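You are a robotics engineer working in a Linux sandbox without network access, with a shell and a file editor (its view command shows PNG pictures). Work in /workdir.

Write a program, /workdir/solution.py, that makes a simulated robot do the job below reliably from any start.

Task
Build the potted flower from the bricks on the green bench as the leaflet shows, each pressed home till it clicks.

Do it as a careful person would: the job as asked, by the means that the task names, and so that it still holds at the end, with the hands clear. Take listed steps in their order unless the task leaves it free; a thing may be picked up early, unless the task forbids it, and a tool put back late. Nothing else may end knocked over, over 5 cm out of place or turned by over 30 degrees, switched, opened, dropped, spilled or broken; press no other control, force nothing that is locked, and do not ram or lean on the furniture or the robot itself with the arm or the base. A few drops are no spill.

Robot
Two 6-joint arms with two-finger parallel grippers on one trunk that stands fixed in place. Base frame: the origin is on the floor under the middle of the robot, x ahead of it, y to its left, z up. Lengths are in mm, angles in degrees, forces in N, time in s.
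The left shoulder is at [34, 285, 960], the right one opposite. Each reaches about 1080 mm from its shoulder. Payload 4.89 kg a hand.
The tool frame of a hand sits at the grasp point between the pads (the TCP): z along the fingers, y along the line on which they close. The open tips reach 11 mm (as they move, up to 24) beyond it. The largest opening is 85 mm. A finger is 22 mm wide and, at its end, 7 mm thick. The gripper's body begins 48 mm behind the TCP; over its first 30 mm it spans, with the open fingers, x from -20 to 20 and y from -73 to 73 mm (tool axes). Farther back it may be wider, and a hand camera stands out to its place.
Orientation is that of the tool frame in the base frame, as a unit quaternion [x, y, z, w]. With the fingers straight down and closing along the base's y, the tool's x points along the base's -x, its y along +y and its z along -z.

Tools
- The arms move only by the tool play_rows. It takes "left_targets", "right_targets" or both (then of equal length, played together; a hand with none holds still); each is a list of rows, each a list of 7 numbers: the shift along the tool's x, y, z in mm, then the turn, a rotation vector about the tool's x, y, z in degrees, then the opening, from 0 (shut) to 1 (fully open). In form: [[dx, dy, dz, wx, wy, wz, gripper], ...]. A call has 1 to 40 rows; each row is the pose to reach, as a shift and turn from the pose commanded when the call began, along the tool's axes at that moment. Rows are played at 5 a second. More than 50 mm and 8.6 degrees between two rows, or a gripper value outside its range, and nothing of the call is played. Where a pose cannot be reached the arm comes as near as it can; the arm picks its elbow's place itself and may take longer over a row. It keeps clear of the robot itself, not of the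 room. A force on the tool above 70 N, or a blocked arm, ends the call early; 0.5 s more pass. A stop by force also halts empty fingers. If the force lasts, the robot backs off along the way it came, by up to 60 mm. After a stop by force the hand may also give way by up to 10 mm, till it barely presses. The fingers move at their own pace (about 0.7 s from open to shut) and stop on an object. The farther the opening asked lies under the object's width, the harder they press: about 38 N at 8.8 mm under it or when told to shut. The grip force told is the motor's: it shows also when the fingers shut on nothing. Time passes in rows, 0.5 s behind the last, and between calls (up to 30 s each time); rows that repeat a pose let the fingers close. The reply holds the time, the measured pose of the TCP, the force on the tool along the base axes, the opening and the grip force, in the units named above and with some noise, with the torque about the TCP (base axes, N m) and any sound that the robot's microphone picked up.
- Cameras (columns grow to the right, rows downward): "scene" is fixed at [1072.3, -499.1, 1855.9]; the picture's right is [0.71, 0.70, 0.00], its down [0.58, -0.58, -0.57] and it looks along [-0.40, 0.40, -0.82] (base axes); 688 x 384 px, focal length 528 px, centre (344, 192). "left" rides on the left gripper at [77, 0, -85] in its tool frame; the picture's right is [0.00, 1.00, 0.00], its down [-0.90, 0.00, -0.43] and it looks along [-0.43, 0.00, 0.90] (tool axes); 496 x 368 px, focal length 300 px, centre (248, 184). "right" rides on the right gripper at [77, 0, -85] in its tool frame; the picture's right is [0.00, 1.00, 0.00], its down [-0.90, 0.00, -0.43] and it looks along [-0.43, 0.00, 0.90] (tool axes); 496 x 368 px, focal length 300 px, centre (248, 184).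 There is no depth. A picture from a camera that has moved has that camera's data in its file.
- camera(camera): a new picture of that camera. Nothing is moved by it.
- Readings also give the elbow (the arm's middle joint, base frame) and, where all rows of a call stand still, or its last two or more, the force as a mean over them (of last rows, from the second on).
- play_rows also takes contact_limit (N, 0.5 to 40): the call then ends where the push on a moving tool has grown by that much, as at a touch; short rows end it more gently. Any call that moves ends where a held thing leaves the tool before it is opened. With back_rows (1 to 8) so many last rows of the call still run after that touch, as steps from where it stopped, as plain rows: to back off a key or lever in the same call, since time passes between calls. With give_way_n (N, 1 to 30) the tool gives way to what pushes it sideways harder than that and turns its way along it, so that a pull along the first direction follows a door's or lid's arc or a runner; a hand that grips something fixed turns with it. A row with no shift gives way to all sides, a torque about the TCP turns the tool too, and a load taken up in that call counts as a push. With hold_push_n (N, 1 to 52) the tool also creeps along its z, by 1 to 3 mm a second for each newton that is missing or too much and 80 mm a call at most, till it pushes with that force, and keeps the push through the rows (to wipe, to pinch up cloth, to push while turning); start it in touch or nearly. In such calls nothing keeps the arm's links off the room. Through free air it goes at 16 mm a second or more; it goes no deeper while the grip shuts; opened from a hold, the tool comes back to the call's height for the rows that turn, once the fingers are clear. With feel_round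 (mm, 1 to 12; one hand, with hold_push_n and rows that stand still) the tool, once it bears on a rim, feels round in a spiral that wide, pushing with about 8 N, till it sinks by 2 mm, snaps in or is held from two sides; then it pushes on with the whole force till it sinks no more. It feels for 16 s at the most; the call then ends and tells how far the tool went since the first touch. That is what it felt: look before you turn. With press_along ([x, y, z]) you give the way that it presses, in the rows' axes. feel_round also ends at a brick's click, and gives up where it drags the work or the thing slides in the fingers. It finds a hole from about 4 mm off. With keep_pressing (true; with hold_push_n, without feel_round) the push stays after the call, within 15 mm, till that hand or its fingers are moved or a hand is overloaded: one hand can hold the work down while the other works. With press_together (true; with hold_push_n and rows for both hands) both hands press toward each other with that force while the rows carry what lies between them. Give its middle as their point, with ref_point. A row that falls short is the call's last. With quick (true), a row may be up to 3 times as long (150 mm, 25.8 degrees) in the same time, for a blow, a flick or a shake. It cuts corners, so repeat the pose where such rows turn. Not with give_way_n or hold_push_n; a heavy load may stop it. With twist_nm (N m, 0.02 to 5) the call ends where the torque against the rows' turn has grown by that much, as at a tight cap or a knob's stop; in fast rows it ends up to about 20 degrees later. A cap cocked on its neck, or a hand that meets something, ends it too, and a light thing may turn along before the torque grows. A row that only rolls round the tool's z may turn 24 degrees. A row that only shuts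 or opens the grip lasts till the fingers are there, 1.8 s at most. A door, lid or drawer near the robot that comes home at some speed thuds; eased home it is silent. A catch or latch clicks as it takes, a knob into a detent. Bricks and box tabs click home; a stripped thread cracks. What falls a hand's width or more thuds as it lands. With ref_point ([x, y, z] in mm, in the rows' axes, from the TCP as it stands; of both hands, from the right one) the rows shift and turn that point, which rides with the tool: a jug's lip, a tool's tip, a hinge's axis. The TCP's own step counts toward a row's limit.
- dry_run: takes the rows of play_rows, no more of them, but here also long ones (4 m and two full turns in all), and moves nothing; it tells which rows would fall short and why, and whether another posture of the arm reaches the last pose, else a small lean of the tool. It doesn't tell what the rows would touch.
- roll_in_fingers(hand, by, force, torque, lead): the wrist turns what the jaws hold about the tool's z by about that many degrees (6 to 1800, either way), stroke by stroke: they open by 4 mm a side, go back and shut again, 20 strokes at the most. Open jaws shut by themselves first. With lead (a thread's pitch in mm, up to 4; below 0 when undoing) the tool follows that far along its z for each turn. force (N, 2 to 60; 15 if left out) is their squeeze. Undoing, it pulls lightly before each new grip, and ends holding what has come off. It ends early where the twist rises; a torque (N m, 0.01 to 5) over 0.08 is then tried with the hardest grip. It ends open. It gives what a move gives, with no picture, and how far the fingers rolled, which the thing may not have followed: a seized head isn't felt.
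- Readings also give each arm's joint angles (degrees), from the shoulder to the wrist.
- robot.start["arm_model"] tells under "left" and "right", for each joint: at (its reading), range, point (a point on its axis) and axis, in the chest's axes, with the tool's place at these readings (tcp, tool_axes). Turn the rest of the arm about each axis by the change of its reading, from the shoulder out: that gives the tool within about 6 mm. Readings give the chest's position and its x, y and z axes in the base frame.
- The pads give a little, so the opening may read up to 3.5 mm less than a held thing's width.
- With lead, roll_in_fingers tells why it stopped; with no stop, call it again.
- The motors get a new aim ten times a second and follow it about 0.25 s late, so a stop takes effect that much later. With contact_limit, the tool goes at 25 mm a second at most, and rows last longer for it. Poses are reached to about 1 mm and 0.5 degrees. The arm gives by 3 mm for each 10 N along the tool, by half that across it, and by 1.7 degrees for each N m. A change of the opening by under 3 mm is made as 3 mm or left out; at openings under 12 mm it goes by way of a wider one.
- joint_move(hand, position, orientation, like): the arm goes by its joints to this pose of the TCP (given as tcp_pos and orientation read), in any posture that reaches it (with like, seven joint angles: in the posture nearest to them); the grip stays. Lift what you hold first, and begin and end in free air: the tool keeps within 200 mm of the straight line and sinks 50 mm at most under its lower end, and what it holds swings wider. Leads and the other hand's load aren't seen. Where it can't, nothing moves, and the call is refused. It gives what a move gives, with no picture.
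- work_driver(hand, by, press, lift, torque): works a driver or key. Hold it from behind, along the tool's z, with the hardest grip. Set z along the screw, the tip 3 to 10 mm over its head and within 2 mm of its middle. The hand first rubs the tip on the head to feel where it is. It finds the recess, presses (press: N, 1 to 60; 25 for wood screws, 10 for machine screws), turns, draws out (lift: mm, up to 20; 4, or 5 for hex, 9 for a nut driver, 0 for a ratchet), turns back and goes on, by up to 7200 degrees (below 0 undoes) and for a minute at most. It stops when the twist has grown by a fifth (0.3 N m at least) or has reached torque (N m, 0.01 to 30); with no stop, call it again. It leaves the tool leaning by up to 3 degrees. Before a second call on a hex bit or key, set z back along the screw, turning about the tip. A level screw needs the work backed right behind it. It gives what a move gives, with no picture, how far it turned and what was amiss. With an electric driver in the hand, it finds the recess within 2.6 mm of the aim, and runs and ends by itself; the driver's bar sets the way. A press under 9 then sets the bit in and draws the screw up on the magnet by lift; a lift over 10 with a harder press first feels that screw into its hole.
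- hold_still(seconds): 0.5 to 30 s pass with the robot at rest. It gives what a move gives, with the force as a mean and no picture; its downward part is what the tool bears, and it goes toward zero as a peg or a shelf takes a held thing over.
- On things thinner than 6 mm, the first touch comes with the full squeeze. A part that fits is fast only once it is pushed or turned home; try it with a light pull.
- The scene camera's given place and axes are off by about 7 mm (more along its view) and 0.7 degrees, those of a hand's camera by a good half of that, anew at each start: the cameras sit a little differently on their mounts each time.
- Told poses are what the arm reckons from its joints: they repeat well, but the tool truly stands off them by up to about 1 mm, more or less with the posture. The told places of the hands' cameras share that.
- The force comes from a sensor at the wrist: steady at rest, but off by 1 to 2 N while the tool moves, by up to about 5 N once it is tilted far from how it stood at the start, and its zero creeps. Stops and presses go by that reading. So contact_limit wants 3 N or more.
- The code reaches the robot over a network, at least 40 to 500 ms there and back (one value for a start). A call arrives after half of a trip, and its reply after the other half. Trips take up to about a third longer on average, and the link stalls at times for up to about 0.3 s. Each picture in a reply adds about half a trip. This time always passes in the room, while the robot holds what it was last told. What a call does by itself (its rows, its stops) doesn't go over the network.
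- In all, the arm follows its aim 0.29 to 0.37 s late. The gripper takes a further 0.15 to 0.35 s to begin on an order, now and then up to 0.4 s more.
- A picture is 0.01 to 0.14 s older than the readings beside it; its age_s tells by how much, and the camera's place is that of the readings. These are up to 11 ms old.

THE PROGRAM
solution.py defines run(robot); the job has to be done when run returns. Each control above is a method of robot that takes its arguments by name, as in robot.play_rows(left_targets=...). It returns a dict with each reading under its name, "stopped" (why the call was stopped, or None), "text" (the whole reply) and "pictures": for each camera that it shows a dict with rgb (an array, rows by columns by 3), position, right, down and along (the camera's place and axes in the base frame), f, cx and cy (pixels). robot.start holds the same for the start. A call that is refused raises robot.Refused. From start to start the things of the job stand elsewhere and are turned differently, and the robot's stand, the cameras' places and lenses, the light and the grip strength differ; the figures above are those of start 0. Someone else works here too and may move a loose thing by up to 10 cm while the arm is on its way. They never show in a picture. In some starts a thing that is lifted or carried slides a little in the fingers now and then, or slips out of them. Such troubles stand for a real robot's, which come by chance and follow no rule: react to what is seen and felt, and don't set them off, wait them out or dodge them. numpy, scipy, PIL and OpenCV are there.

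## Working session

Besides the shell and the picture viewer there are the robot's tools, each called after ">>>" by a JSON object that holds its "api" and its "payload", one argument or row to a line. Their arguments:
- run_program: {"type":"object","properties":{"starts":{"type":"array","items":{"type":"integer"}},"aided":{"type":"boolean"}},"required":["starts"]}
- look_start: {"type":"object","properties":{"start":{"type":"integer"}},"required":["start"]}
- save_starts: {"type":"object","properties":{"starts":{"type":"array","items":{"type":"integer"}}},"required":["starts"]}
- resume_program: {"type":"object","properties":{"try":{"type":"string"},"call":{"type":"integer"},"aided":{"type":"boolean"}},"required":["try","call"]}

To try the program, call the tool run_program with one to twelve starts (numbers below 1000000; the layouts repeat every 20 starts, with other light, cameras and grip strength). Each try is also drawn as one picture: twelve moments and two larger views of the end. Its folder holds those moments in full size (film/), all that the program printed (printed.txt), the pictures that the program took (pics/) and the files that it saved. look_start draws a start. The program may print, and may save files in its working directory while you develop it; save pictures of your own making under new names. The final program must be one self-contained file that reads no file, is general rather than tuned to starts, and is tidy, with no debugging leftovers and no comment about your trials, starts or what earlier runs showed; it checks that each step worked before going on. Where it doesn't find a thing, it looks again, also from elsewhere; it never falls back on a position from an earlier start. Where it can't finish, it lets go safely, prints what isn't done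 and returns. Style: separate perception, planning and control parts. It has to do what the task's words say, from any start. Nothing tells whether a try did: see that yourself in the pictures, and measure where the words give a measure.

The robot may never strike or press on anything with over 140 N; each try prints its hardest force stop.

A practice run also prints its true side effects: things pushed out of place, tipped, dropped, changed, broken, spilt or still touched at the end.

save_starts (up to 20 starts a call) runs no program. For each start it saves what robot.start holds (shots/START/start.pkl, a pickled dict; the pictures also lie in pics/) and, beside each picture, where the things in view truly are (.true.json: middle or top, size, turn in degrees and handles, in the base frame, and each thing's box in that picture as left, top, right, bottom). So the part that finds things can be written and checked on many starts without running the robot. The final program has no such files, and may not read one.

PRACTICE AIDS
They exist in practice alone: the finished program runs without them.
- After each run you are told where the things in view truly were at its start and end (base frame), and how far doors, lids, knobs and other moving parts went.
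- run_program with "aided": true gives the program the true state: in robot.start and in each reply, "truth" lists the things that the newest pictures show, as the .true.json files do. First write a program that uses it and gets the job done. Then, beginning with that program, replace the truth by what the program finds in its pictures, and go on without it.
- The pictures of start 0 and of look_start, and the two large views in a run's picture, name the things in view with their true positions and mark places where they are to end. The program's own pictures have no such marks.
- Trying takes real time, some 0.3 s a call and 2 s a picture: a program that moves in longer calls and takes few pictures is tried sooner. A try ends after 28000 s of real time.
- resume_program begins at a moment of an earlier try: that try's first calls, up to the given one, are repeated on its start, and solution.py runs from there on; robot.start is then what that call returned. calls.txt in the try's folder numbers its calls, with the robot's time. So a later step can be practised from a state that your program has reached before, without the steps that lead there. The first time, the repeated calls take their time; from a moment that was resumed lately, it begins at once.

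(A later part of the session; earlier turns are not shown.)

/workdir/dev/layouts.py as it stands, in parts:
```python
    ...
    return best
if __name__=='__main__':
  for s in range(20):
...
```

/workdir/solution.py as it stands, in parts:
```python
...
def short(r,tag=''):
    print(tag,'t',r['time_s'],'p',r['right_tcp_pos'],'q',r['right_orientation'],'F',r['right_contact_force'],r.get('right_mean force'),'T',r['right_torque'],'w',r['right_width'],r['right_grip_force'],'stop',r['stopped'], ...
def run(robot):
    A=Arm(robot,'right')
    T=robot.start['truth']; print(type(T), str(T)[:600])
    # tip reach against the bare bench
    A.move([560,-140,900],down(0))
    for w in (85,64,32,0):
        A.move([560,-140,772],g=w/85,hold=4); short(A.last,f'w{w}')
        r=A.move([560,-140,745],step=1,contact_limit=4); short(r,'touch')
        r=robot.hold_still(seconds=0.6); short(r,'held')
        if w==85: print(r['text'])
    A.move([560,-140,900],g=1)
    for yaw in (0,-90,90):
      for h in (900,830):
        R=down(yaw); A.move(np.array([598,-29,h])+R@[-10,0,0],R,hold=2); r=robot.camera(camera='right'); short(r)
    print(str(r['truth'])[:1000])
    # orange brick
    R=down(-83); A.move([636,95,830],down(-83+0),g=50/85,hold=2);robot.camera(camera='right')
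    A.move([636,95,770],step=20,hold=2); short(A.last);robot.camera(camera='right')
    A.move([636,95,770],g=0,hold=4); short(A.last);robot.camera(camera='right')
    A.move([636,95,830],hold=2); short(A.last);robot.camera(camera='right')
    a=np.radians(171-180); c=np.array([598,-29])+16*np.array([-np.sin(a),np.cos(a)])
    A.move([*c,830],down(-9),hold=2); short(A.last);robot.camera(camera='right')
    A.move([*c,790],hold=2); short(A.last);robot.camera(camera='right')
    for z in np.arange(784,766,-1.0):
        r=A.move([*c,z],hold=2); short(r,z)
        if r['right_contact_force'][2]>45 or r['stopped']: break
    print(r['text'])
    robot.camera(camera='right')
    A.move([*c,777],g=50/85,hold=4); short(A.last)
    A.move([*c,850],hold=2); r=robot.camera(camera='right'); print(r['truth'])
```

>>> {"api": "run_program", "payload": {
  "starts": [0],
  "aided": true
}}

```text
start 0: the program crashed; ended at 36 s after 16 calls; force stops 0; side effects: none; picture: runs/004_start0/film.png
truly, at the start (base frame, mm): blue base plate middle [598.0, -29.0, 745.0], turned 171.0 degrees; orange two-by-four brick middle [569.0, 161.0, 752.0], turned -108.0 degrees; orange two-by-four brick middle [248.0, 155.0, 752.0], turned -85.0 degrees; orange two-by-four brick middle [636.0, 95.0, 752.0], turned 97.0 degrees; orange two-by-four brick middle [468.0, -115.0, 752.0], turned 131.0 degrees; black two-by-four building plate middle [650.0, -147.0, 745.0], turned 79.0 degrees; green two-by-two brick middle [358.0, -36.0, 752.0], turned 169.0 degrees; green two-by-six building plate middle [320.0, 111.0, 745.0], turned 61.0 degrees; green two-by-two brick middle [485.0, 57.0, 752.0], turned -179.0 degrees; red two-by-four brick middle [739.0, -33.0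, 752.0], turned -75.0 degrees; yellow two-by-two brick middle [464.0, 0.0, 752.0], turned -8.0 degrees; red two-by-two brick middle [404.0, 107.0, 752.0], turned 178.0 degrees; red two-by-two brick middle [773.0, 81.0, 752.0], turned -105.0 degrees; red two-by-four brick middle [707.0, 124.0, 752.0], turned 77.0 degrees; white two-by-two building tile middle [783.0, -138.0, 743.0], turned -135.0 degrees; brick leaflet middle [529.0, 321.0, 873.0], turned 0.0 degrees
truly, at the end (base frame, mm): blue base plate middle [598.0, -29.0, 745.0], turned 171.0 degrees; orange two-by-four brick middle [569.0, 161.0, 752.0], turned -108.0 degrees; orange two-by-four brick middle [636.0, 95.0, 752.0], turned 97.0 degrees; orange two-by-four brick middle [468.0, -115.0, 752.0], turned 131.0 degrees; black two-by-four building plate middle [650.0, -147.0, 745.0], turned 79.0 degrees; black two-by-four building plate middle [371.0, -128.0, 745.0], turned -107.0 degrees; green two-by-two brick middle [358.0, -36.0, 752.0], turned 169.0 degrees; green two-by-six building plate middle [320.0, 111.0, 745.0], turned 61.0 degrees; green two-by-two brick middle [485.0, 57.0, 752.0], turned -179.0 degrees; red two-by-four brick middle [739.0, -33.0, 752.0], turned -75.0 degrees; yellow two-by-two brick middle [464.0, 0.0, 752.0], turned -8.0 degrees; red two-by-two brick middle [404.0, 107.0, 752.0], turned 178.0 degrees; red two-by-two brick middle [773.0, 81.0, 752.0], turned -105.0 degrees; red two-by-four brick middle [707.0, 124.0, 752.0], turned 77.0 degrees; white two-by-two building tile middle [783.0, -138.0, 743.0], turned -135.0 degrees; brick leaflet middle [529.0, 321.0, 873.0], turned 0.0 degrees
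 0.0 stop None {}
w32 t 20.5 p [560.6, -140.7, 771.8] q [0.0, 1.0, 0.0, -0.001] F [-0.8, 0.6, -0.7] [-0.85, 0.11, -0.58] T [-0.09, -0.09, 0.0] w 32.3 0.1 stop None {}
touch t 23.6 p [560.1, -139.7, 763.2] q [0.0, 1.0, 0.0, -0.001] F [-0.7, -0.2, 0.1] None T [0.05, -0.08, 0.02] w 32.0 0.1 stop stopped in row 11 (right hand): the force on the tool changed by as much as was asked; the commanded pose now lies on the row's line, as far along as the tool got {'stopped in row 11 (right hand)': "the force on the tool changed by as much as was asked; the commanded pose now lies on the row's line, as far along as the tool got"}
held t 25.0 p [560.2, -139.7, 763.2] q [0.0, 1.0, 0.0, -0.001] F [-0.4, 0.1, -0.2] [-0.5, -0.02, -0.15] T [0.02, -0.05, 0.01] w 32.3 0.1 stop None {}
w0 t 26.9 p [559.8, -140.4, 772.3] q [0.0, 1.0, 0.0, -0.001] F [-0.9, 0.3, -1.3] [-0.8, 0.3, -0.91] T [-0.04, -0.12, 0.0] w 0.0 28.5 stop None {}
touch t 29.9 p [560.1, -140.3, 763.9] q [0.0, 1.0, 0.0, -0.001] F [-1.2, -0.2, -0.1] None T [0.04, -0.13, 0.01] w 0.0 28.4 stop stopped in row 11 (right hand): the force on the tool changed by as much as was asked; the commanded pose now lies on the row's line, as far along as the tool got {'stopped in row 11 (right hand)': "the force on the tool changed by as much as was asked; the commanded pose now lies on the row's line, as far along as the tool got"}
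held t 31.3 p [560.2, -140.3, 763.9] q [0.0, 1.0, 0.0, -0.001] F [-0.8, 0.0, -0.2] [-0.98, -0.33, -0.33] T [0.01, -0.11, 0.0] w 0.0 28.3 stop None {}
Traceback (most recent call last):
  File "solution.py", line 45, in run
    R=down(yaw); A.move(np.array([598,-29,h])+R@[-10,0,0],R,hold=2); r=robot.camera(camera='right'); short(r)
                                                                                                     ~~~~~^^^
  File "solution.py", line 31, in short
    print(tag,'t',r['time_s'],'p',r['right_tcp_pos'],'q',r['right_orientation'],'F',r['right_contact_force'],r.get('right_mean force'),'T',r['right_torque'],'w',r['right_width'],r['right_grip_force'],'stop',r['stopped'],{k:v for k,v in r.items() if not k.startswith(('left','right_','chest','right joints')) and k not in('text','pictures','truth','time_s','stopped')})
                  ~^^^^^^^^^^
KeyError: 'time_s'
```

```bash
cd /workdir; cut -c1-330 runs/004_start0/printed.txt | head -40; python3 - <<'EOF'
s=open('solution.py').read()
s=s.replace("r=robot.camera(camera='right'); short(r)","r=robot.camera(camera='right'); print(r['text'][:300],list(r))")
s=s.replace("for w in (85,64,32,0):","for w in ():")
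s=s.replace("r=robot.camera(camera='right'); print(r['truth'])","r=robot.camera(camera='right')\n    open('t.txt','w').write(str(r['truth']))")
s=s.replace("print(str(r['truth'])[:1000])","")
s=s.replace("; print(type(T), str(T)[:600])","")
s=s.replace("    print(r['text'])\n    robot","    robot")
open('solution.py','w').write(s)
EOF
```

```text
<class 'list'> [{'name': 'blue base plate', 'centre': [598.0, -29.0, 745.0], 'size': [96.0, 96.0, 11.0], 'yaw': 171.0, 'tilt': 0, 'foot_top_z': [740.0, 751.0]}, {'name': 'orange two-by-four brick', 'centre': [569.0, 161.0, 752.0], 'size': [64.0, 32.0, 23.0], 'yaw': -108.0, 'tilt': 0, 'foot_top_z': [740.0, 763.0]}, {'name': 'oran
w85 t 4.1 p [559.7, -140.1, 772.4] q [0.0, 1.0, 0.0, 0.0] F [-0.7, -0.1, -0.2] [-0.41, 0.19, -0.41] T [-0.02, -0.09, 0.02] w 85.1 0.1 stop None {}
touch t 9.6 p [560.5, -139.8, 750.8] q [0.0, 1.0, 0.0, 0.0] F [-0.5, 0.1, 0.0] None T [0.01, -0.06, 0.0] w 85.1 0.3 stop stopped in row 24 (right hand): the force on the tool changed by as much as was asked; the commanded pose now lies on the row's line, as far along as the tool got {'stopped in row 24 (right hand)': "the force 
held t 11.0 p [560.5, -139.8, 750.8] q [0.0, 1.0, 0.0, 0.0] F [-0.6, 0.0, -0.6] [-0.63, 0.15, -0.3] T [0.02, -0.07, 0.01] w 85.1 0.1 stop None {}
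time_s: 11.0
left_tcp_pos: [526.4, 192.2, 1029.4]
left_orientation: [0.0, 1.0, 0.0, 0.0]
left_contact_force: [0.0, 0.0, 0.7]
left_mean force: [0.0, -0.12, 0.59]
left_torque: [0.02, 0.01, 0.02]
left_width: 85.1
left_grip_force: 0.1
left_joint angles: [11.1, 3.5, 0.0, 103.2, 106.7, 90.0, 11.0]
left_elbow: [84.2, 408.0, 1383.9]
right_tcp_pos: [560.5, -139.8, 750.8]
right_orientation: [0.0, 1.0, 0.0, 0.0]
right_contact_force: [-0.6, 0.0, -0.6]
right_mean force: [-0.63, 0.15, -0.3]
right_torque: [0.02, -0.07, 0.01]
right_width: 85.1
right_grip_force: 0.1
right_joint angles: [15.7, 33.4, 0.0, 111.8, 145.2, 90.0, 15.7]
right_elbow: [282.9, -350.1, 1315.0]
chest position: [-0.1, 0.0, 960.0]
chest axes: [[1.0, 0.0, 0.0], [0.0, 1.0, 0.0], [0.0, 0.0, 1.0]]
w64 t 12.9 p [559.9, -140.3, 771.6] q [0.0, 1.0, 0.0, 0.0] F [-0.9, 0.1, -0.9] [-0.84, 0.02, -0.59] T [-0.01, -0.12, 0.01] w 64.4 0.1 stop None {}
touch t 17.2 p [559.6, -139.9, 757.9] q [0.0, 1.0, 0.0, 0.0] F [-1.4, 0.0, 0.8] None T [0.02, -0.18, 0.0] w 64.4 0.1 stop stopped in row 17 (right hand): the force on the tool changed by as much as was asked; the commanded pose now lies on the row's line, as far along as the tool got {'stopped in row 17 (right hand)': "the force
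held t 18.6 p [559.7, -139.9, 757.9] q [0.0, 1.0, 0.0, 0.0] F [-1.4, 0.0, 0.5] [-1.4, -0.02, 0.42] T [0.01, -0.18, 0.02] w 64.4 0.0 stop None {}
w32 t 20.5 p [560.6, -140.7, 771.8] q [0.0, 1.0, 0.0, -0.001] F [-0.8, 0.6, -0.7] [-0.85, 0.11, -0.58] T [-0.09, -0.09, 0.0] w 32.3 0.1 stop None {}
touch t 23.6 p [560.1, -139.7, 763.2] q [0.0, 1.0, 0.0, -0.001] F [-0.7, -0.2, 0.1] None T [0.05, -0.08, 0.02] w 32.0 0.1 stop stopped in row 11 (right hand): the force on the tool changed by as much as was asked; the commanded pose now lies on the row's line, as far along as the tool got {'stopped in row 11 (right hand)': "the 
held t 25.0 p [560.2, -139.7, 763.2] q [0.0, 1.0, 0.0, -0.001] F [-0.4, 0.1, -0.2] [-0.5, -0.02, -0.15] T [0.02, -0.05, 0.01] w 32.3 0.1 stop None {}
w0 t 26.9 p [559.8, -140.4, 772.3] q [0.0, 1.0, 0.0, -0.001] F [-0.9, 0.3, -1.3] [-0.8, 0.3, -0.91] T [-0.04, -0.12, 0.0] w 0.0 28.5 stop None {}
touch t 29.9 p [560.1, -140.3, 763.9] q [0.0, 1.0, 0.0, -0.001] F [-1.2, -0.2, -0.1] None T [0.04, -0.13, 0.01] w 0.0 28.4 stop stopped in row 11 (right hand): the force on the tool changed by as much as was asked; the commanded pose now lies on the row's line, as far along as the tool got {'stopped in row 11 (right hand)': "the
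held t 31.3 p [560.2, -140.3, 763.9] q [0.0, 1.0, 0.0, -0.001] F [-0.8, 0.0, -0.2] [-0.98, -0.33, -0.33] T [0.01, -0.11, 0.0] w 0.0 28.3 stop None {}
Traceback (most recent call last):
  File "solution.py", line 45, in run
```

>>> {"api": "run_program", "payload": {
  "starts": [0],
  "aided": true
}}

```text
start 0: the program ran to its end; ended at 74 s after 48 calls; force stops 0; side effects: none; picture: runs/005_start0/film.png
truly, at the start (base frame, mm): blue base plate middle [598.0, -29.0, 745.0], turned 171.0 degrees; orange two-by-four brick middle [569.0, 161.0, 752.0], turned -108.0 degrees; orange two-by-four brick middle [248.0, 155.0, 752.0], turned -85.0 degrees; orange two-by-four brick middle [636.0, 95.0, 752.0], turned 97.0 degrees; orange two-by-four brick middle [468.0, -115.0, 752.0], turned 131.0 degrees; black two-by-four building plate middle [650.0, -147.0, 745.0], turned 79.0 degrees; green two-by-two brick middle [358.0, -36.0, 752.0], turned 169.0 degrees; green two-by-six building plate middle [320.0, 111.0, 745.0], turned 61.0 degrees; green two-by-two brick middle [485.0, 57.0, 752.0], turned -179.0 degrees; red two-by-four brick middle [739.0, -33.0, 752.0], turned -75.0 degrees; yellow two-by-two brick middle [464.0, 0.0, 752.0], turned -8.0 degrees; red two-by-two brick middle [404.0, 107.0, 752.0], turned 178.0 degrees; red two-by-two brick middle [773.0, 81.0, 752.0], turned -105.0 degrees; red two-by-four brick middle [707.0, 124.0, 752.0], turned 77.0 degrees; white two-by-two building tile middle [783.0, -138.0, 743.0], turned -135.0 degrees; brick leaflet middle [529.0, 321.0, 873.0], turned 0.0 degrees
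truly, at the end (base frame, mm): blue base plate middle [599.0, -27.0, 745.0], turned 171.0 degrees; orange two-by-four brick middle [569.0, 161.0, 752.0], turned -108.0 degrees; orange two-by-four brick middle [601.0, -11.0, 758.0], turned 171.0 degrees; orange two-by-four brick middle [468.0, -115.0, 752.0], turned 131.0 degrees; black two-by-four building plate middle [650.0, -147.0, 745.0], turned 79.0 degrees; black two-by-four building plate middle [371.0, -128.0, 745.0], turned -107.0 degrees; green two-by-two brick middle [485.0, 57.0, 752.0], turned -179.0 degrees; red two-by-four brick middle [739.0, -33.0, 752.0], turned -75.0 degrees; yellow two-by-two brick middle [464.0, 0.0, 752.0], turned -8.0 degrees; red two-by-two brick middle [404.0, 107.0, 752.0], turned 178.0 degrees; red two-by-two brick middle [773.0, 81.0, 752.0], turned -105.0 degrees; red two-by-four brick middle [707.0, 124.0, 752.0], turned 77.0 degrees; white two-by-two building tile middle [783.0, -138.0, 743.0], turned -135.0 degrees; brick leaflet middle [529.0, 321.0, 873.0], turned 0.0 degrees
00.7, -12.9, 781.0] q [0.078, 0.997, -0.001, 0.002] F [-0.3, 0.1, 0.1] [-0.43, 0.31, -0.25] T [-0.01, -0.02, 0.0] w 31.7 38.2 stop None {}
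780.0 t 49.3 p [600.8, -13.0, 780.2] q [0.078, 0.997, -0.001, 0.002] F [-0.5, 0.5, -0.1] [-0.53, 0.44, -0.05] T [-0.04, -0.06, 0.02] w 31.7 38.0 stop None {}
779.0 t 50.8 p [600.9, -13.0, 779.9] q [0.078, 0.997, -0.001, 0.002] F [-0.3, 0.3, 1.8] [-0.82, 0.25, 1.86] T [-0.05, -0.02, 0.02] w 31.7 37.8 stop None {}
778.0 t 52.3 p [600.9, -13.0, 779.7] q [0.078, 0.997, -0.001, 0.002] F [-1.3, -0.4, 5.1] [-1.23, -0.08, 4.58] T [-0.03, -0.05, 0.01] w 31.7 38.0 stop None {}
777.0 t 53.8 p [600.9, -12.9, 779.5] q [0.078, 0.997, -0.001, 0.002] F [-1.9, -0.6, 7.0] [-1.79, -0.49, 6.74] T [-0.06, -0.04, 0.02] w 31.7 37.9 stop None {}
776.0 t 55.3 p [600.9, -12.9, 779.4] q [0.078, 0.997, -0.001, 0.002] F [-2.2, -1.0, 9.2] [-2.27, -0.84, 8.75] T [-0.05, 0.05, 0.01] w 31.7 38.0 stop None {}
775.0 t 56.8 p [600.9, -12.9, 779.4] q [0.078, 0.997, -0.001, 0.002] F [-2.5, -0.9, 8.9] [-2.28, -0.81, 9.04] T [-0.06, -0.07, -0.01] w 31.7 37.6 stop None {}
774.0 t 58.3 p [601.0, -12.8, 779.3] q [0.078, 0.997, -0.001, 0.002] F [-2.5, -1.1, 11.0] [-2.94, -1.23, 11.25] T [-0.08, 0.06, 0.0] w 31.7 37.8 stop None {}
773.0 t 59.8 p [601.0, -12.8, 779.2] q [0.078, 0.997, -0.001, 0.002] F [-3.5, -1.4, 13.3] [-3.54, -1.54, 13.48] T [-0.11, 0.04, 0.02] w 31.7 37.9 stop None {}
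772.0 t 61.3 p [601.0, -12.9, 779.1] q [0.078, 0.997, 0.001, 0.003] F [-1.6, 0.0, 15.3] [-1.73, 0.14, 15.31] T [-0.03, 0.03, 0.02] w 31.7 37.5 stop None {}
771.0 t 62.8 p [601.2, -12.9, 778.6] q [0.079, 0.997, -0.001, 0.003] F [-3.9, -2.1, 17.3] [-4.07, -2.13, 17.43] T [-0.08, 0.13, 0.02] w 31.7 37.3 stop None {}
770.0 t 64.3 p [601.1, -13.1, 776.6] q [0.077, 0.997, 0.0, 0.004] F [-1.4, 0.1, 14.8] [-1.34, 0.18, 14.49] T [-0.03, -0.03, 0.02] w 31.7 37.4 stop None {}
769.0 t 65.8 p [601.2, -13.1, 776.6] q [0.078, 0.997, 0.0, 0.003] F [-1.7, 0.1, 16.9] [-1.78, 0.0, 16.6] T [-0.09, 0.07, 0.02] w 31.7 37.6 stop None {}
768.0 t 67.3 p [601.2, -13.1, 776.5] q [0.078, 0.997, 0.0, 0.003] F [-2.2, -0.1, 17.0] [-1.83, 0.0, 17.04] T [-0.06, -0.02, 0.01] w 31.7 37.3 stop None {}
767.0 t 68.8 p [601.2, -13.1, 776.5] q [0.078, 0.997, 0.0, 0.003] F [-2.3, -0.4, 19.3] [-2.42, -0.45, 19.23] T [-0.07, 0.12, 0.0] w 31.7 38.0 stop None {'heard': 'click'}
 t 71.2 p [601.0, -13.3, 776.8] q [0.078, 0.997, -0.001, 0.001] F [-0.7, 0.1, -1.0] [-0.68, -0.04, -0.94] T [0.0, -0.09, 0.0] w 50.5 0.1 stop None {}
```

```bash
cd /workdir; cut -c1-200 runs/005_start0/printed.txt | head -22; cat > dev/mont.py <<'EOF'
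import sys,cv2,numpy as np,glob
def mont(fs,cols,out,scale=1):
    ims=[cv2.imread(f) if isinstance(f,str) else f for f in fs]
    ims=[cv2.resize(i,None,fx=scale,fy=scale,interpolation=cv2.INTER_CUBIC if scale>1 else cv2.INTER_AREA) for i in ims]
    H=max(i.shape[0] for i in ims);W=max(i.shape[1] for i in ims)
    ims=[np.pad(i,((0,H-i.shape[0]),(0,W-i.shape[1]),(0,0))) for i in ims]
    for i,f in zip(ims,fs):
        if isinstance(f,str): cv2.putText(i,f.split('/')[-1][:-4],(3,14),0,0.45,(0,255,255),1)
    while len(ims)%cols: ims.append(np.zeros_like(ims[0]))
    cv2.imwrite(out,np.vstack([np.hstack(ims[i:i+cols]) for i in range(0,len(ims),cols)]))
if __name__=='__main__':
    mont(sys.argv[3:],int(sys.argv[1]),'/tmp/m.png',float(sys.argv[2]))
EOF
python3 dev/mont.py 4 1 $(ls runs/005_start0/pics/*right.png | tail -n +2)
```

```text
taken ['stopped', 'text', 'taken', 'truth', 'pictures']
taken ['stopped', 'text', 'taken', 'truth', 'pictures']
taken ['stopped', 'text', 'taken', 'truth', 'pictures']
taken ['stopped', 'text', 'taken', 'truth', 'pictures']
taken ['stopped', 'text', 'taken', 'truth', 'pictures']
taken ['stopped', 'text', 'taken', 'truth', 'pictures']
 t 30.4 p [635.7, 94.8, 769.8] q [0.663, 0.749, 0.0, 0.0] F [-0.5, 0.2, 0.0] [-0.44, 0.32, -0.37] T [-0.03, -0.07, 0.03] w 50.5 0.1 stop None {}
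 t 33.4 p [635.7, 94.7, 769.9] q [0.663, 0.749, 0.0, 0.0] F [-0.5, 0.2, 0.1] [-0.63, 0.22, -0.05] T [-0.03, -0.07, 0.03] w 31.7 37.8 stop None {}
 t 35.5 p [635.8, 95.1, 830.4] q [0.663, 0.749, -0.001, -0.001] F [-0.6, 0.3, -0.8] [-0.92, -0.14, -0.53] T [-0.05, -0.07, 0.0] w 31.7 38.4 stop None {}
 t 39.3 p [601.0, -13.2, 829.4] q [0.078, 0.997, -0.001, 0.003] F [-0.2, 0.7, -0.9] [-0.38, 0.39, -0.72] T [-0.09, -0.02, 0.0] w 31.7 37.9 stop None {}
 t 41.3 p [601.0, -13.0, 789.8] q [0.078, 0.997, -0.001, 0.003] F [-1.3, -0.1, 0.0] [-0.87, 0.02, -0.42] T [0.03, -0.17, 0.02] w 31.7 37.8 stop None {}
784.0 t 43.3 p [600.8, -13.0, 784.0] q [0.078, 0.997, -0.001, 0.002] F [0.0, 0.1, -0.7] [0.0, 0.09, -0.57] T [-0.01, 0.01, 0.02] w 31.7 37.7 stop None {}
783.0 t 44.8 p [601.0, -13.1, 783.1] q [0.078, 0.997, -0.001, 0.002] F [0.0, -0.1, -0.7] [-0.07, -0.2, -0.67] T [0.01, 0.0, 0.0] w 31.7 37.7 stop None {}
782.0 t 46.3 p [600.7, -13.0, 782.1] q [0.078, 0.997, -0.001, 0.002] F [-0.2, -0.3, -0.5] [-0.15, -0.16, -0.41] T [0.03, -0.01, 0.0] w 31.7 37.7 stop None {}
781.0 t 47.8 p [600.7, -12.9, 781.0] q [0.078, 0.997, -0.001, 0.002] F [-0.3, 0.1, 0.1] [-0.43, 0.31, -0.25] T [-0.01, -0.02, 0.0] w 31.7 38.2 stop None {}
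780.0 t 49.3 p [600.8, -13.0, 780.2] q [0.078, 0.997, -0.001, 0.002] F [-0.5, 0.5, -0.1] [-0.53, 0.44, -0.05] T [-0.04, -0.06, 0.02] w 31.7 38.0 stop None {}
779.0 t 50.8 p [600.9, -13.0, 779.9] q [0.078, 0.997, -0.001, 0.002] F [-0.3, 0.3, 1.8] [-0.82, 0.25, 1.86] T [-0.05, -0.02, 0.02] w 31.7 37.8 stop None {}
778.0 t 52.3 p [600.9, -13.0, 779.7] q [0.078, 0.997, -0.001, 0.002] F [-1.3, -0.4, 5.1] [-1.23, -0.08, 4.58] T [-0.03, -0.05, 0.01] w 31.7 38.0 stop None {}
777.0 t 53.8 p [600.9, -12.9, 779.5] q [0.078, 0.997, -0.001, 0.002] F [-1.9, -0.6, 7.0] [-1.79, -0.49, 6.74] T [-0.06, -0.04, 0.02] w 31.7 37.9 stop None {}
776.0 t 55.3 p [600.9, -12.9, 779.4] q [0.078, 0.997, -0.001, 0.002] F [-2.2, -1.0, 9.2] [-2.27, -0.84, 8.75] T [-0.05, 0.05, 0.01] w 31.7 38.0 stop None {}
775.0 t 56.8 p [600.9, -12.9, 779.4] q [0.078, 0.997, -0.001, 0.002] F [-2.5, -0.9, 8.9] [-2.28, -0.81, 9.04] T [-0.06, -0.07, -0.01] w 31.7 37.6 stop None {}
774.0 t 58.3 p [601.0, -12.8, 779.3] q [0.078, 0.997, -0.001, 0.002] F [-2.5, -1.1, 11.0] [-2.94, -1.23, 11.25] T [-0.08, 0.06, 0.0] w 31.7 37.8 stop None {}
```

View /tmp/m.png

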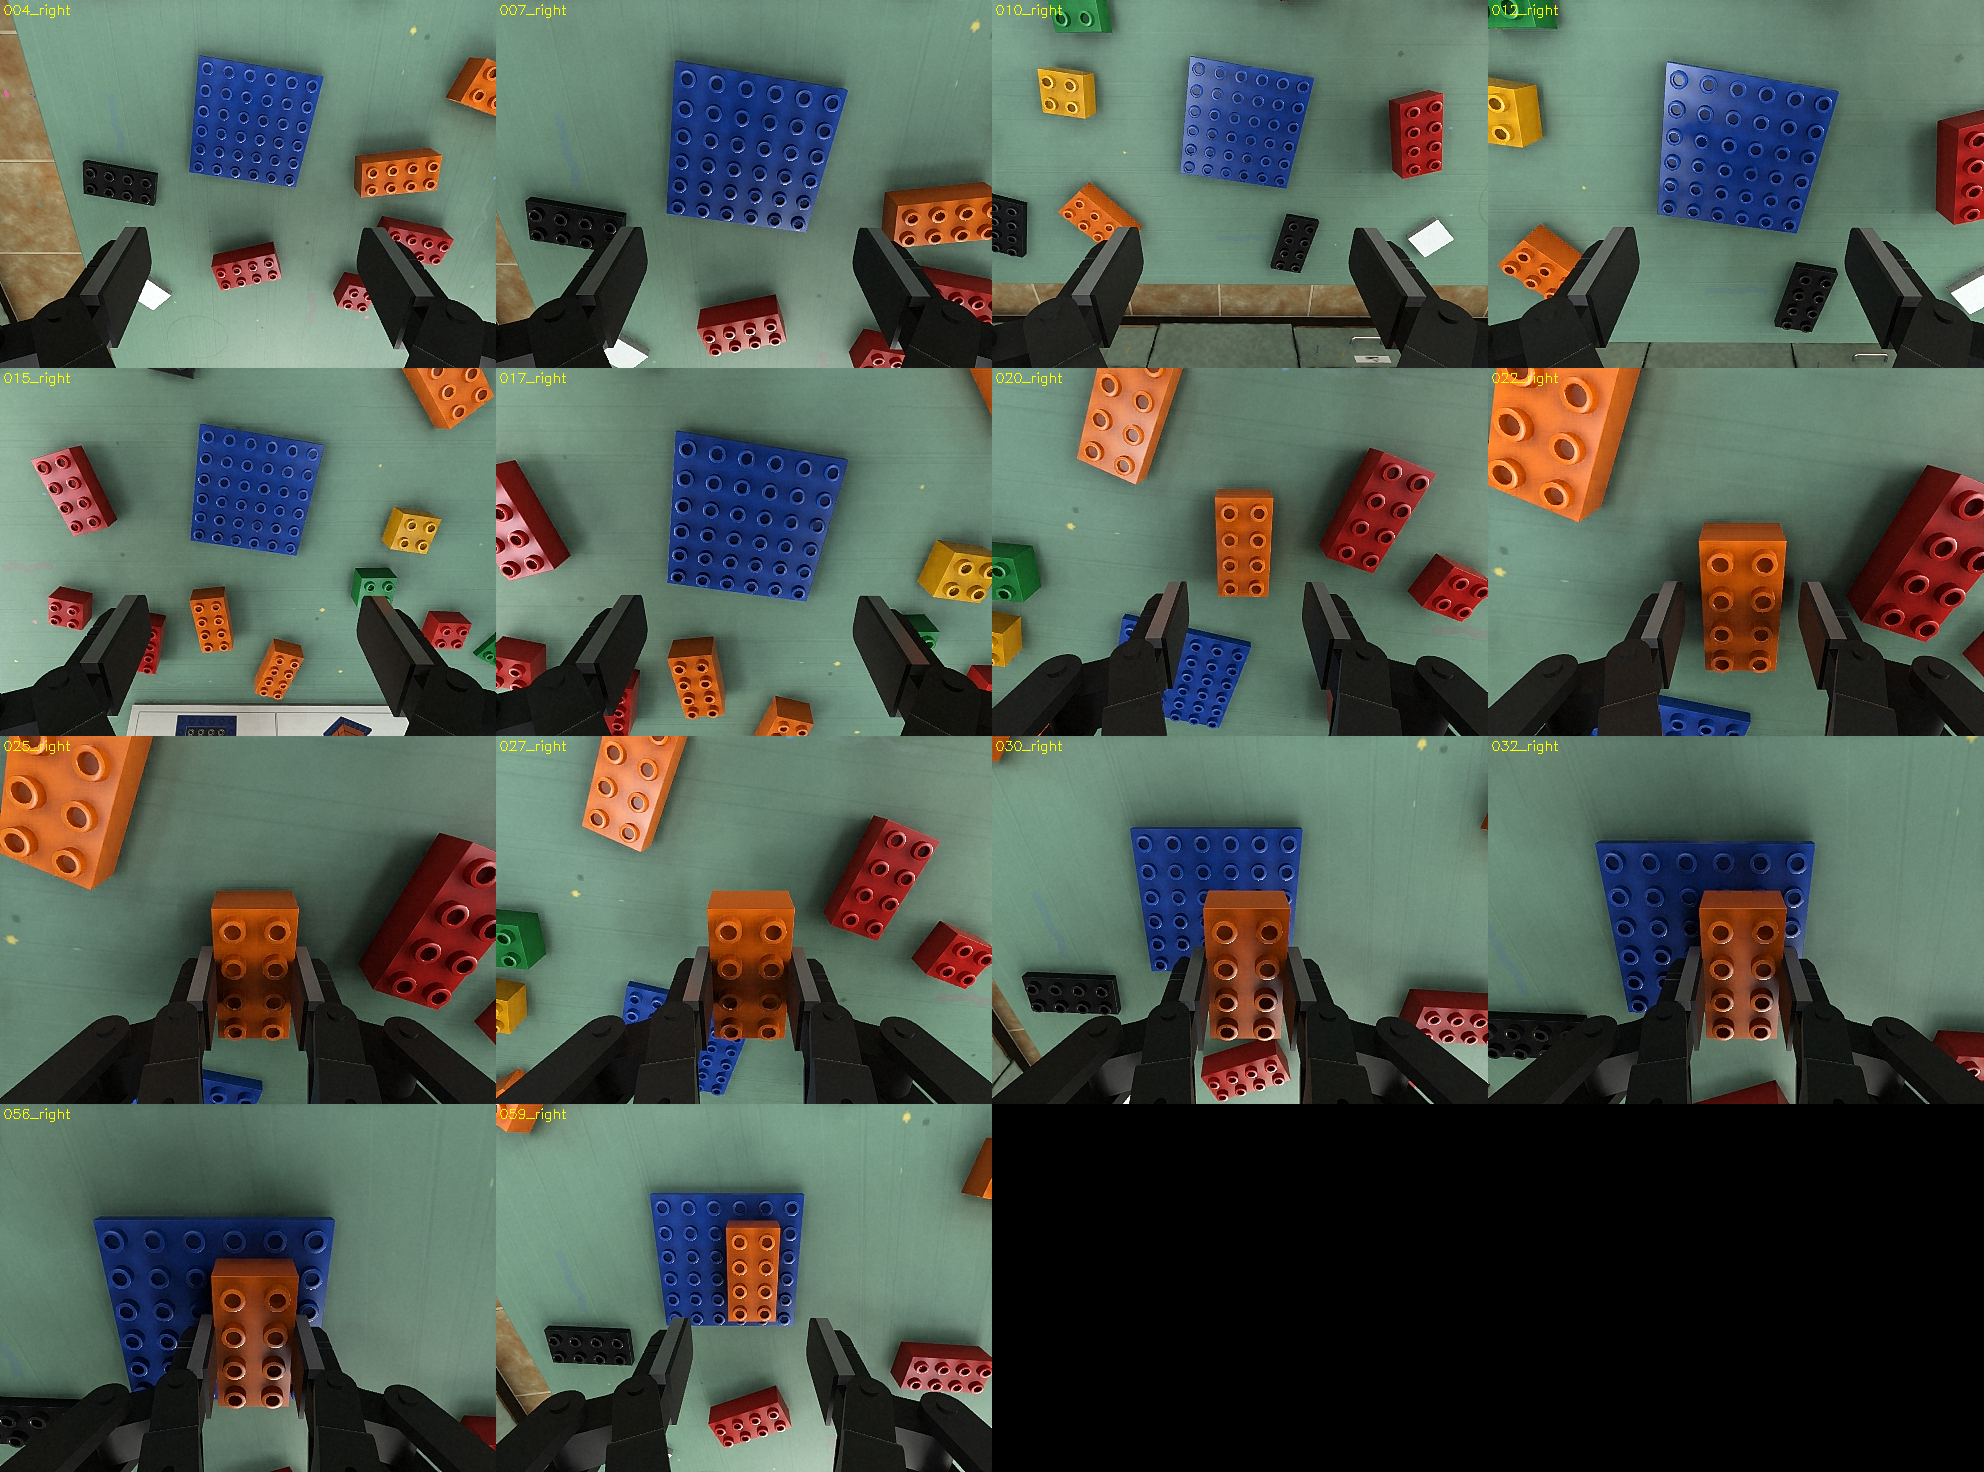

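```bash
cd /workdir; python3 dev/mont.py 5 0.8 $(for s in $(seq 0 19); do echo shots/$s/pics/000_left.png; done); python3 -c "
import pickle,numpy as np
from scipy.spatial.transform import Rotation as Rot
np.set_printoptions(suppress=True,precision=4,linewidth=200)
for s in range(0,20,3):
    d=pickle.load(open(f'shots/{s}/start.pkl','rb'))
    for h in ('right',):
        c=d['pictures'][h];R=Rot.from_quat(d[h+'_orientation']).as_matrix()
        print(s,h,R.T@(c['position']-d[h+'_tcp_pos']),R.T@c['right'],R.T@c['along'],d[h+'_orientation'])
"
```

```text
0 right [ 76.9   0.3 -84.3] [ 0.0004  1.     -0.0014] [-0.4307  0.0015  0.9025] [0.0, 1.0, 0.0, 0.0]
3 right [ 77.4   0.1 -84.5] [ 0.0012  1.     -0.0003] [-0.4311  0.0008  0.9023] [0.0, 1.0, 0.0, 0.0]
6 right [ 76.6311   0.3534 -84.2534] [-0.0001  1.      0.0022] [-0.4297 -0.0021  0.903 ] [-0.001, 1.0, 0.0, 0.001]
9 right [ 76.6016  -0.7468 -84.3   ] [-0.0015  1.      0.0005] [-0.4307 -0.0011  0.9024] [-0.001, 1.0, 0.0, 0.0]
12 right [ 76.5  -0.3 -84.1] [-0.001   1.     -0.0009] [-0.4301  0.0003  0.9028] [0.0, 1.0, 0.0, 0.0]
15 right [ 77.5   0.3 -84.4] [-0.0019  1.      0.0005] [-0.4294 -0.0012  0.9031] [0.0, 1.0, 0.0, 0.0]
18 right [ 76.8322  -0.2825 -84.1531] [ 0.      1.     -0.0019] [-0.4295  0.0017  0.9031] [-0.001, 1.0, -0.002, 0.001]
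```

View /tmp/m.png

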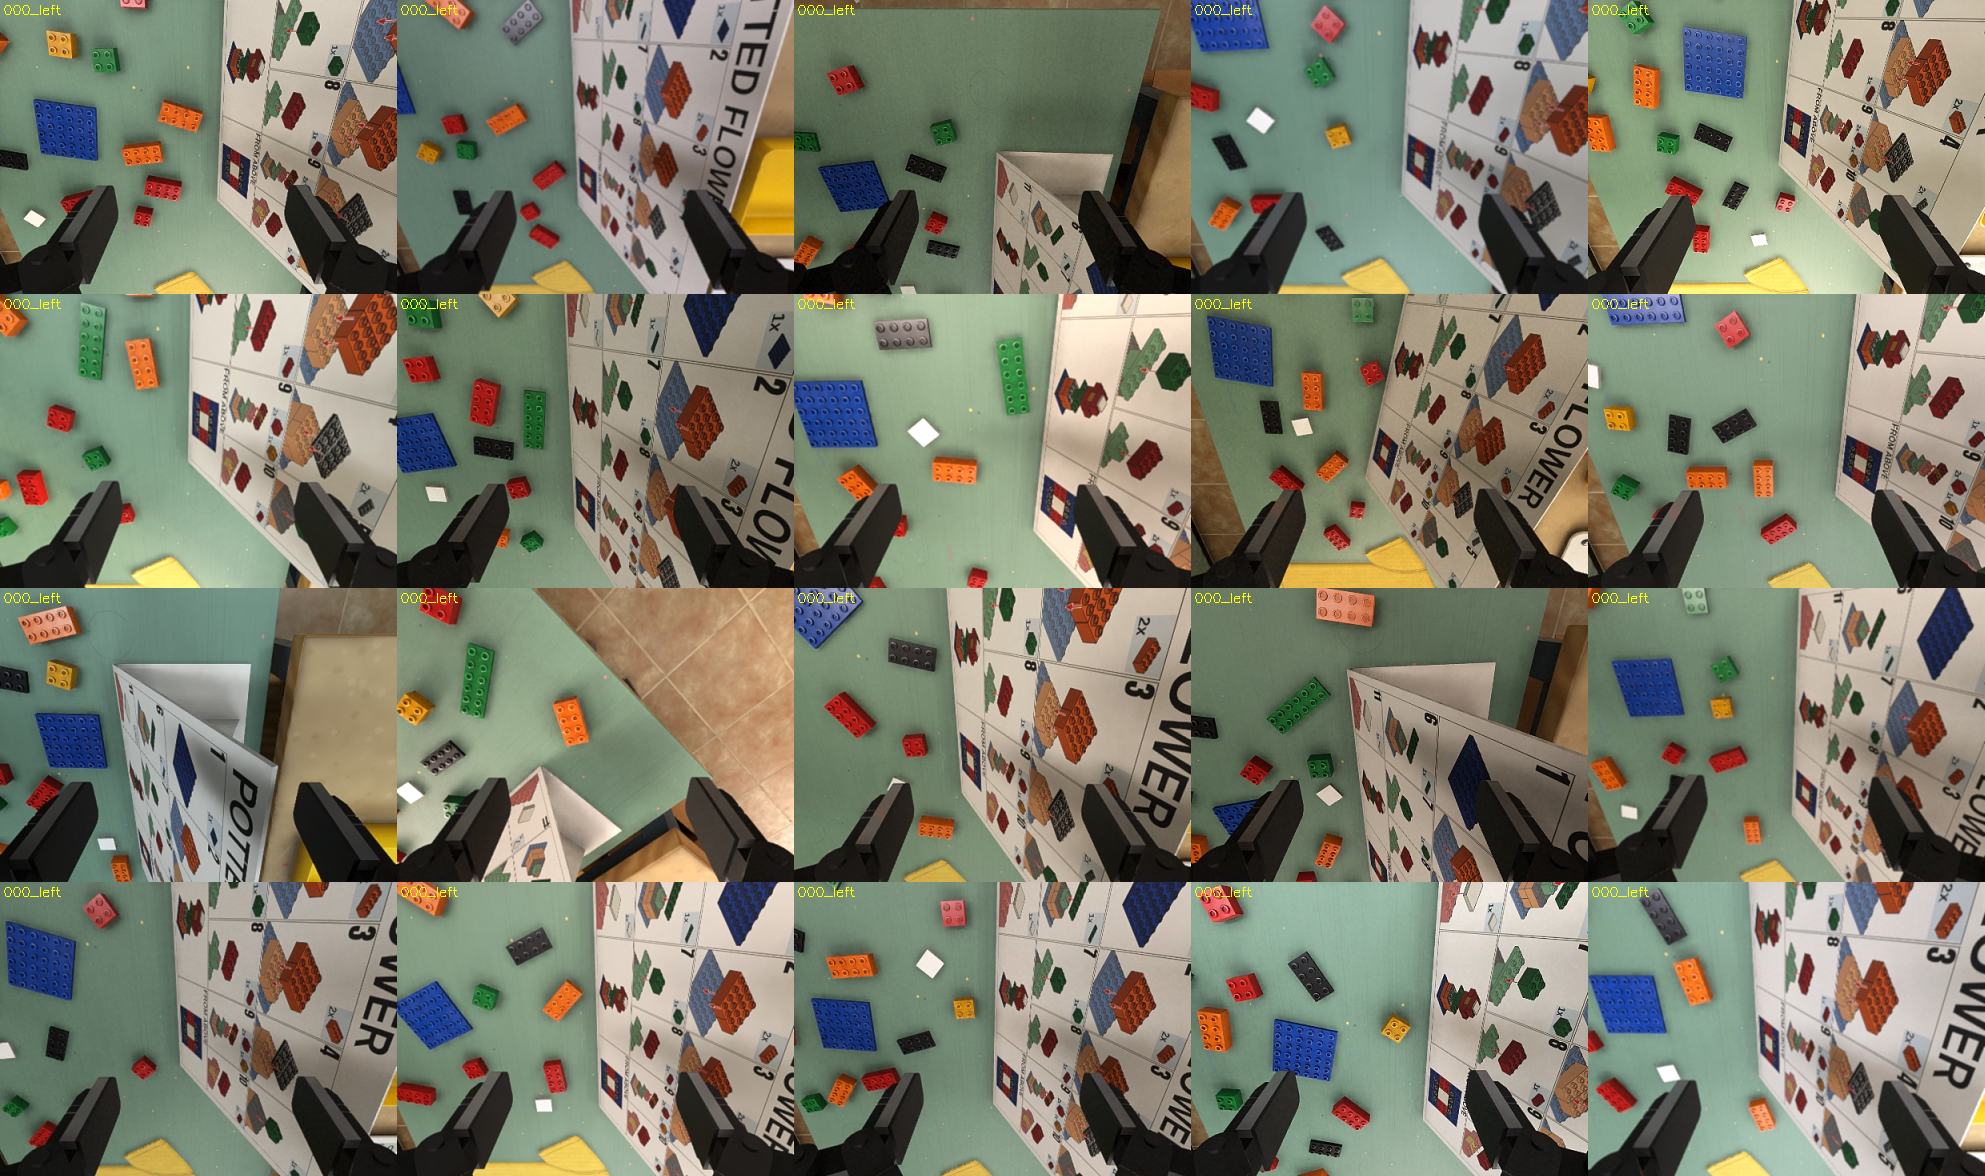

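```bash
mkdir -p /workdir/src; cd /workdir/src; cat > a_model.py <<'EOF'
"""Builds the potted flower of the brick leaflet.

The file has five parts: what is known beforehand (bricks, leaflet, robot), perception, planning,
control, and the job itself. Lengths are in mm, angles in degrees, forces in N; a pose is a 4 x 4 matrix.
"""
from collections import namedtuple
from dataclasses import dataclass
from functools import lru_cache

import cv2
import numpy as np
from scipy.spatial.transform import Rotation

# ======================================================================================================
# What is known beforehand
# ======================================================================================================

PITCH, PLAY = 16.0, 0.2
BRICK, PLATE = 19.2, 6.4
STUD_HEIGHT, STUD_RADIUS, STUD_BORE = 4.5, 4.7, 3.3
USUAL_BENCH_HEIGHT = 740.0


class Kind(namedtuple("Kind", "colour long wide height studded")):
    """A sort of part. Its frame sits in the middle of its underside, x along its length, z up."""

    @property
    def size(self):
        return np.array([self.long * PITCH - PLAY, self.wide * PITCH - PLAY, self.height])

    @property
    def top(self):
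        return self.height + STUD_HEIGHT * self.studded

    @property
    def studs(self):
        grid = [((i - (self.long - 1) / 2) * PITCH, (j - (self.wide - 1) / 2) * PITCH)
                for i in range(self.long) for j in range(self.wide)]
        return np.array(grid if self.studded else []).reshape(-1, 2)

    def __str__(self):
        sort = "brick" if self.height == BRICK else "plate" if self.studded else "tile"
        return f"{self.colour} {self.wide}x{self.long} {sort}"


BASE = Kind("blue", 6, 6, PLATE, True)
POT = Kind("orange", 4, 2, BRICK, True)
SOIL = Kind("black", 4, 2, PLATE, True)
STEM = Kind("green", 2, 2, BRICK, True)
LEAVES = Kind("green", 6, 2, PLATE, True)
LONG_PETAL = Kind("red", 4, 2, BRICK, True)
SHORT_PETAL = Kind("red", 2, 2, BRICK, True)
HEART = Kind("yellow", 2, 2, BRICK, True)
CAP = Kind("white", 2, 2, PLATE, False)

# The leaflet's steps 2 to 11, layer on layer over the base plate: (kind, x, y in studs, turn).
LAYERS = (
    ((POT, 0, -1, 0), (POT, 0, 1, 0)),
    ((POT, -1, 0, 90), (POT, 1, 0, 90)),
    ((SOIL, 0, -1, 0), (SOIL, 0, 1, 0)),
    ((STEM, 0, 0, 0),),
    ((LEAVES, 0, 0, 0),),
    ((STEM, 0, 0, 0),),
    ((LONG_PETAL, 0, 0, 0),),
    ((HEART, 0, 0, 0), (SHORT_PETAL, -2, 0, 0), (SHORT_PETAL, 2, 0, 0)),
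    ((LONG_PETAL, 0, 0, 0),),
    ((CAP, 0, 0, 0),),
)

LEAFLET_WIDTH, LEAFLET_HEIGHT, LEAFLET_DEPTH, LEAFLET_LEAN = 420.0, 297.0, 193.0, 27.0

ARM_FOOT = {"right": np.array([60.0, -420.0, 960.0]), "left": np.array([60.0, 420.0, 960.0])}
ARM_INWARD = {"right": 1.0, "left": -1.0}
UPPER_ARM, FOREARM, WRIST_ASIDE, WRIST_AHEAD, WRIST_TO_TCP = 425.0, 392.0, 136.0, 100.0, 242.0
FULL_OPENING = 85.0
CAMERA_PLACE = np.array([77.0, 0.0, -84.3])
CAMERA_AXES = np.array([[0.0, -0.9025, -0.4307], [1.0, 0.0, 0.0], [0.0, -0.4307, 0.9025]])


def tip_reach(opening):
    """How far the fingertips stand beyond the TCP: they swing on links as they close."""
    return np.sqrt(57.5 ** 2 - (opening / 2 - 5.5) ** 2) - 33.1


def pose(position=(0, 0, 0), turn=(0, 0, 0)):
    """A pose from a position and a rotation vector."""
    result = np.eye(4)
    result[:3, :3] = Rotation.from_rotvec(turn, degrees=True).as_matrix()
    result[:3, 3] = position
    return result


def level_pose(x, y, z, yaw):
    return pose((x, y, z), (0, 0, yaw))


def shifted(start, shift):
    """The same pose, moved along the base axes."""
    return pose(shift) @ start


def inverse(frame):
    return np.linalg.inv(frame)


def carry(frame, points):
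    return np.asarray(points) @ frame[:3, :3].T + frame[:3, 3]


def heading(vector):
    return np.degrees(np.arctan2(vector[1], vector[0]))


def wrap(angle, period=360.0):
    return (angle + period / 2) % period - period / 2


def turn_between(first, second):
    return np.degrees(Rotation.from_matrix(first[:3, :3].T @ second[:3, :3]).magnitude())


def tool_pose(position, yaw, tilt=0.0):
    """Fingers down, turned by yaw, then tilted about their closing line; a positive tilt lifts the camera."""
    return level_pose(*position, yaw) @ pose(turn=(0, 180 + tilt, 0))


def yaw_and_tilt(tool):
    yaw = heading(tool[:3, 1]) - 90
    return yaw, np.degrees(np.arctan2(tool[2, 0], -tool[2, 2]))


Slot = namedtuple("Slot", "step kind place")


def leaflet_slots():
    """Where each part belongs in the base plate's frame, in building order."""
    slots, floor = [], BASE.height
    for step, layer in enumerate(LAYERS, start=2):
        slots += [Slot(step, kind, level_pose(x * PITCH, y * PITCH, floor, turn)) for kind, x, y, turn in layer]
        floor += layer[0][0].height
    return slots


SLOTS = leaflet_slots()


@dataclass(eq=False)
class Part:
    kind: Kind
    pose: np.ndarray

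    @property
    def middle(self):
        return carry(self.pose, (0, 0, self.kind.height / 2))

    @property
    def upright(self):
        return self.pose[2, 2] > 0.99

    @property
    def box(self):
        """Its bounds with the studs, as (pose of the middle, half sizes)."""
        half = np.append(self.kind.size[:2], self.kind.top) / 2
        return self.pose @ pose((0, 0, half[2])), half


def assembly(base_pose, count):
    """The base plate with the first so many parts on it."""
    return [Part(BASE, base_pose)] + [Part(slot.kind, base_pose @ slot.place) for slot in SLOTS[:count]]


class Trouble(Exception):
    """A step that did not work out; the job decides what to try next."""

EOF
python3 - <<'EOF'
exec(open('/workdir/src/a_model.py').read())
np.set_printoptions(suppress=True,precision=3)
T=tool_pose((0,0,0),30,20);print(T,yaw_and_tilt(T),carry(T,CAMERA_PLACE))
print([tip_reach(w) for w in (85.1,64.4,32.2,0)])
EOF
```

```text
[[-0.814 -0.5   -0.296  0.   ]
 [-0.47   0.866 -0.171  0.   ]
 [ 0.342  0.    -0.94   0.   ]
 [ 0.     0.     0.     1.   ]] (np.float64(29.999999999999986), np.float64(19.999999999999993)) [-37.693 -21.762 105.552]
[np.float64(10.872121850099525), np.float64(17.82504295530834), np.float64(23.414511410787227), np.float64(24.13635208501674)]
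```

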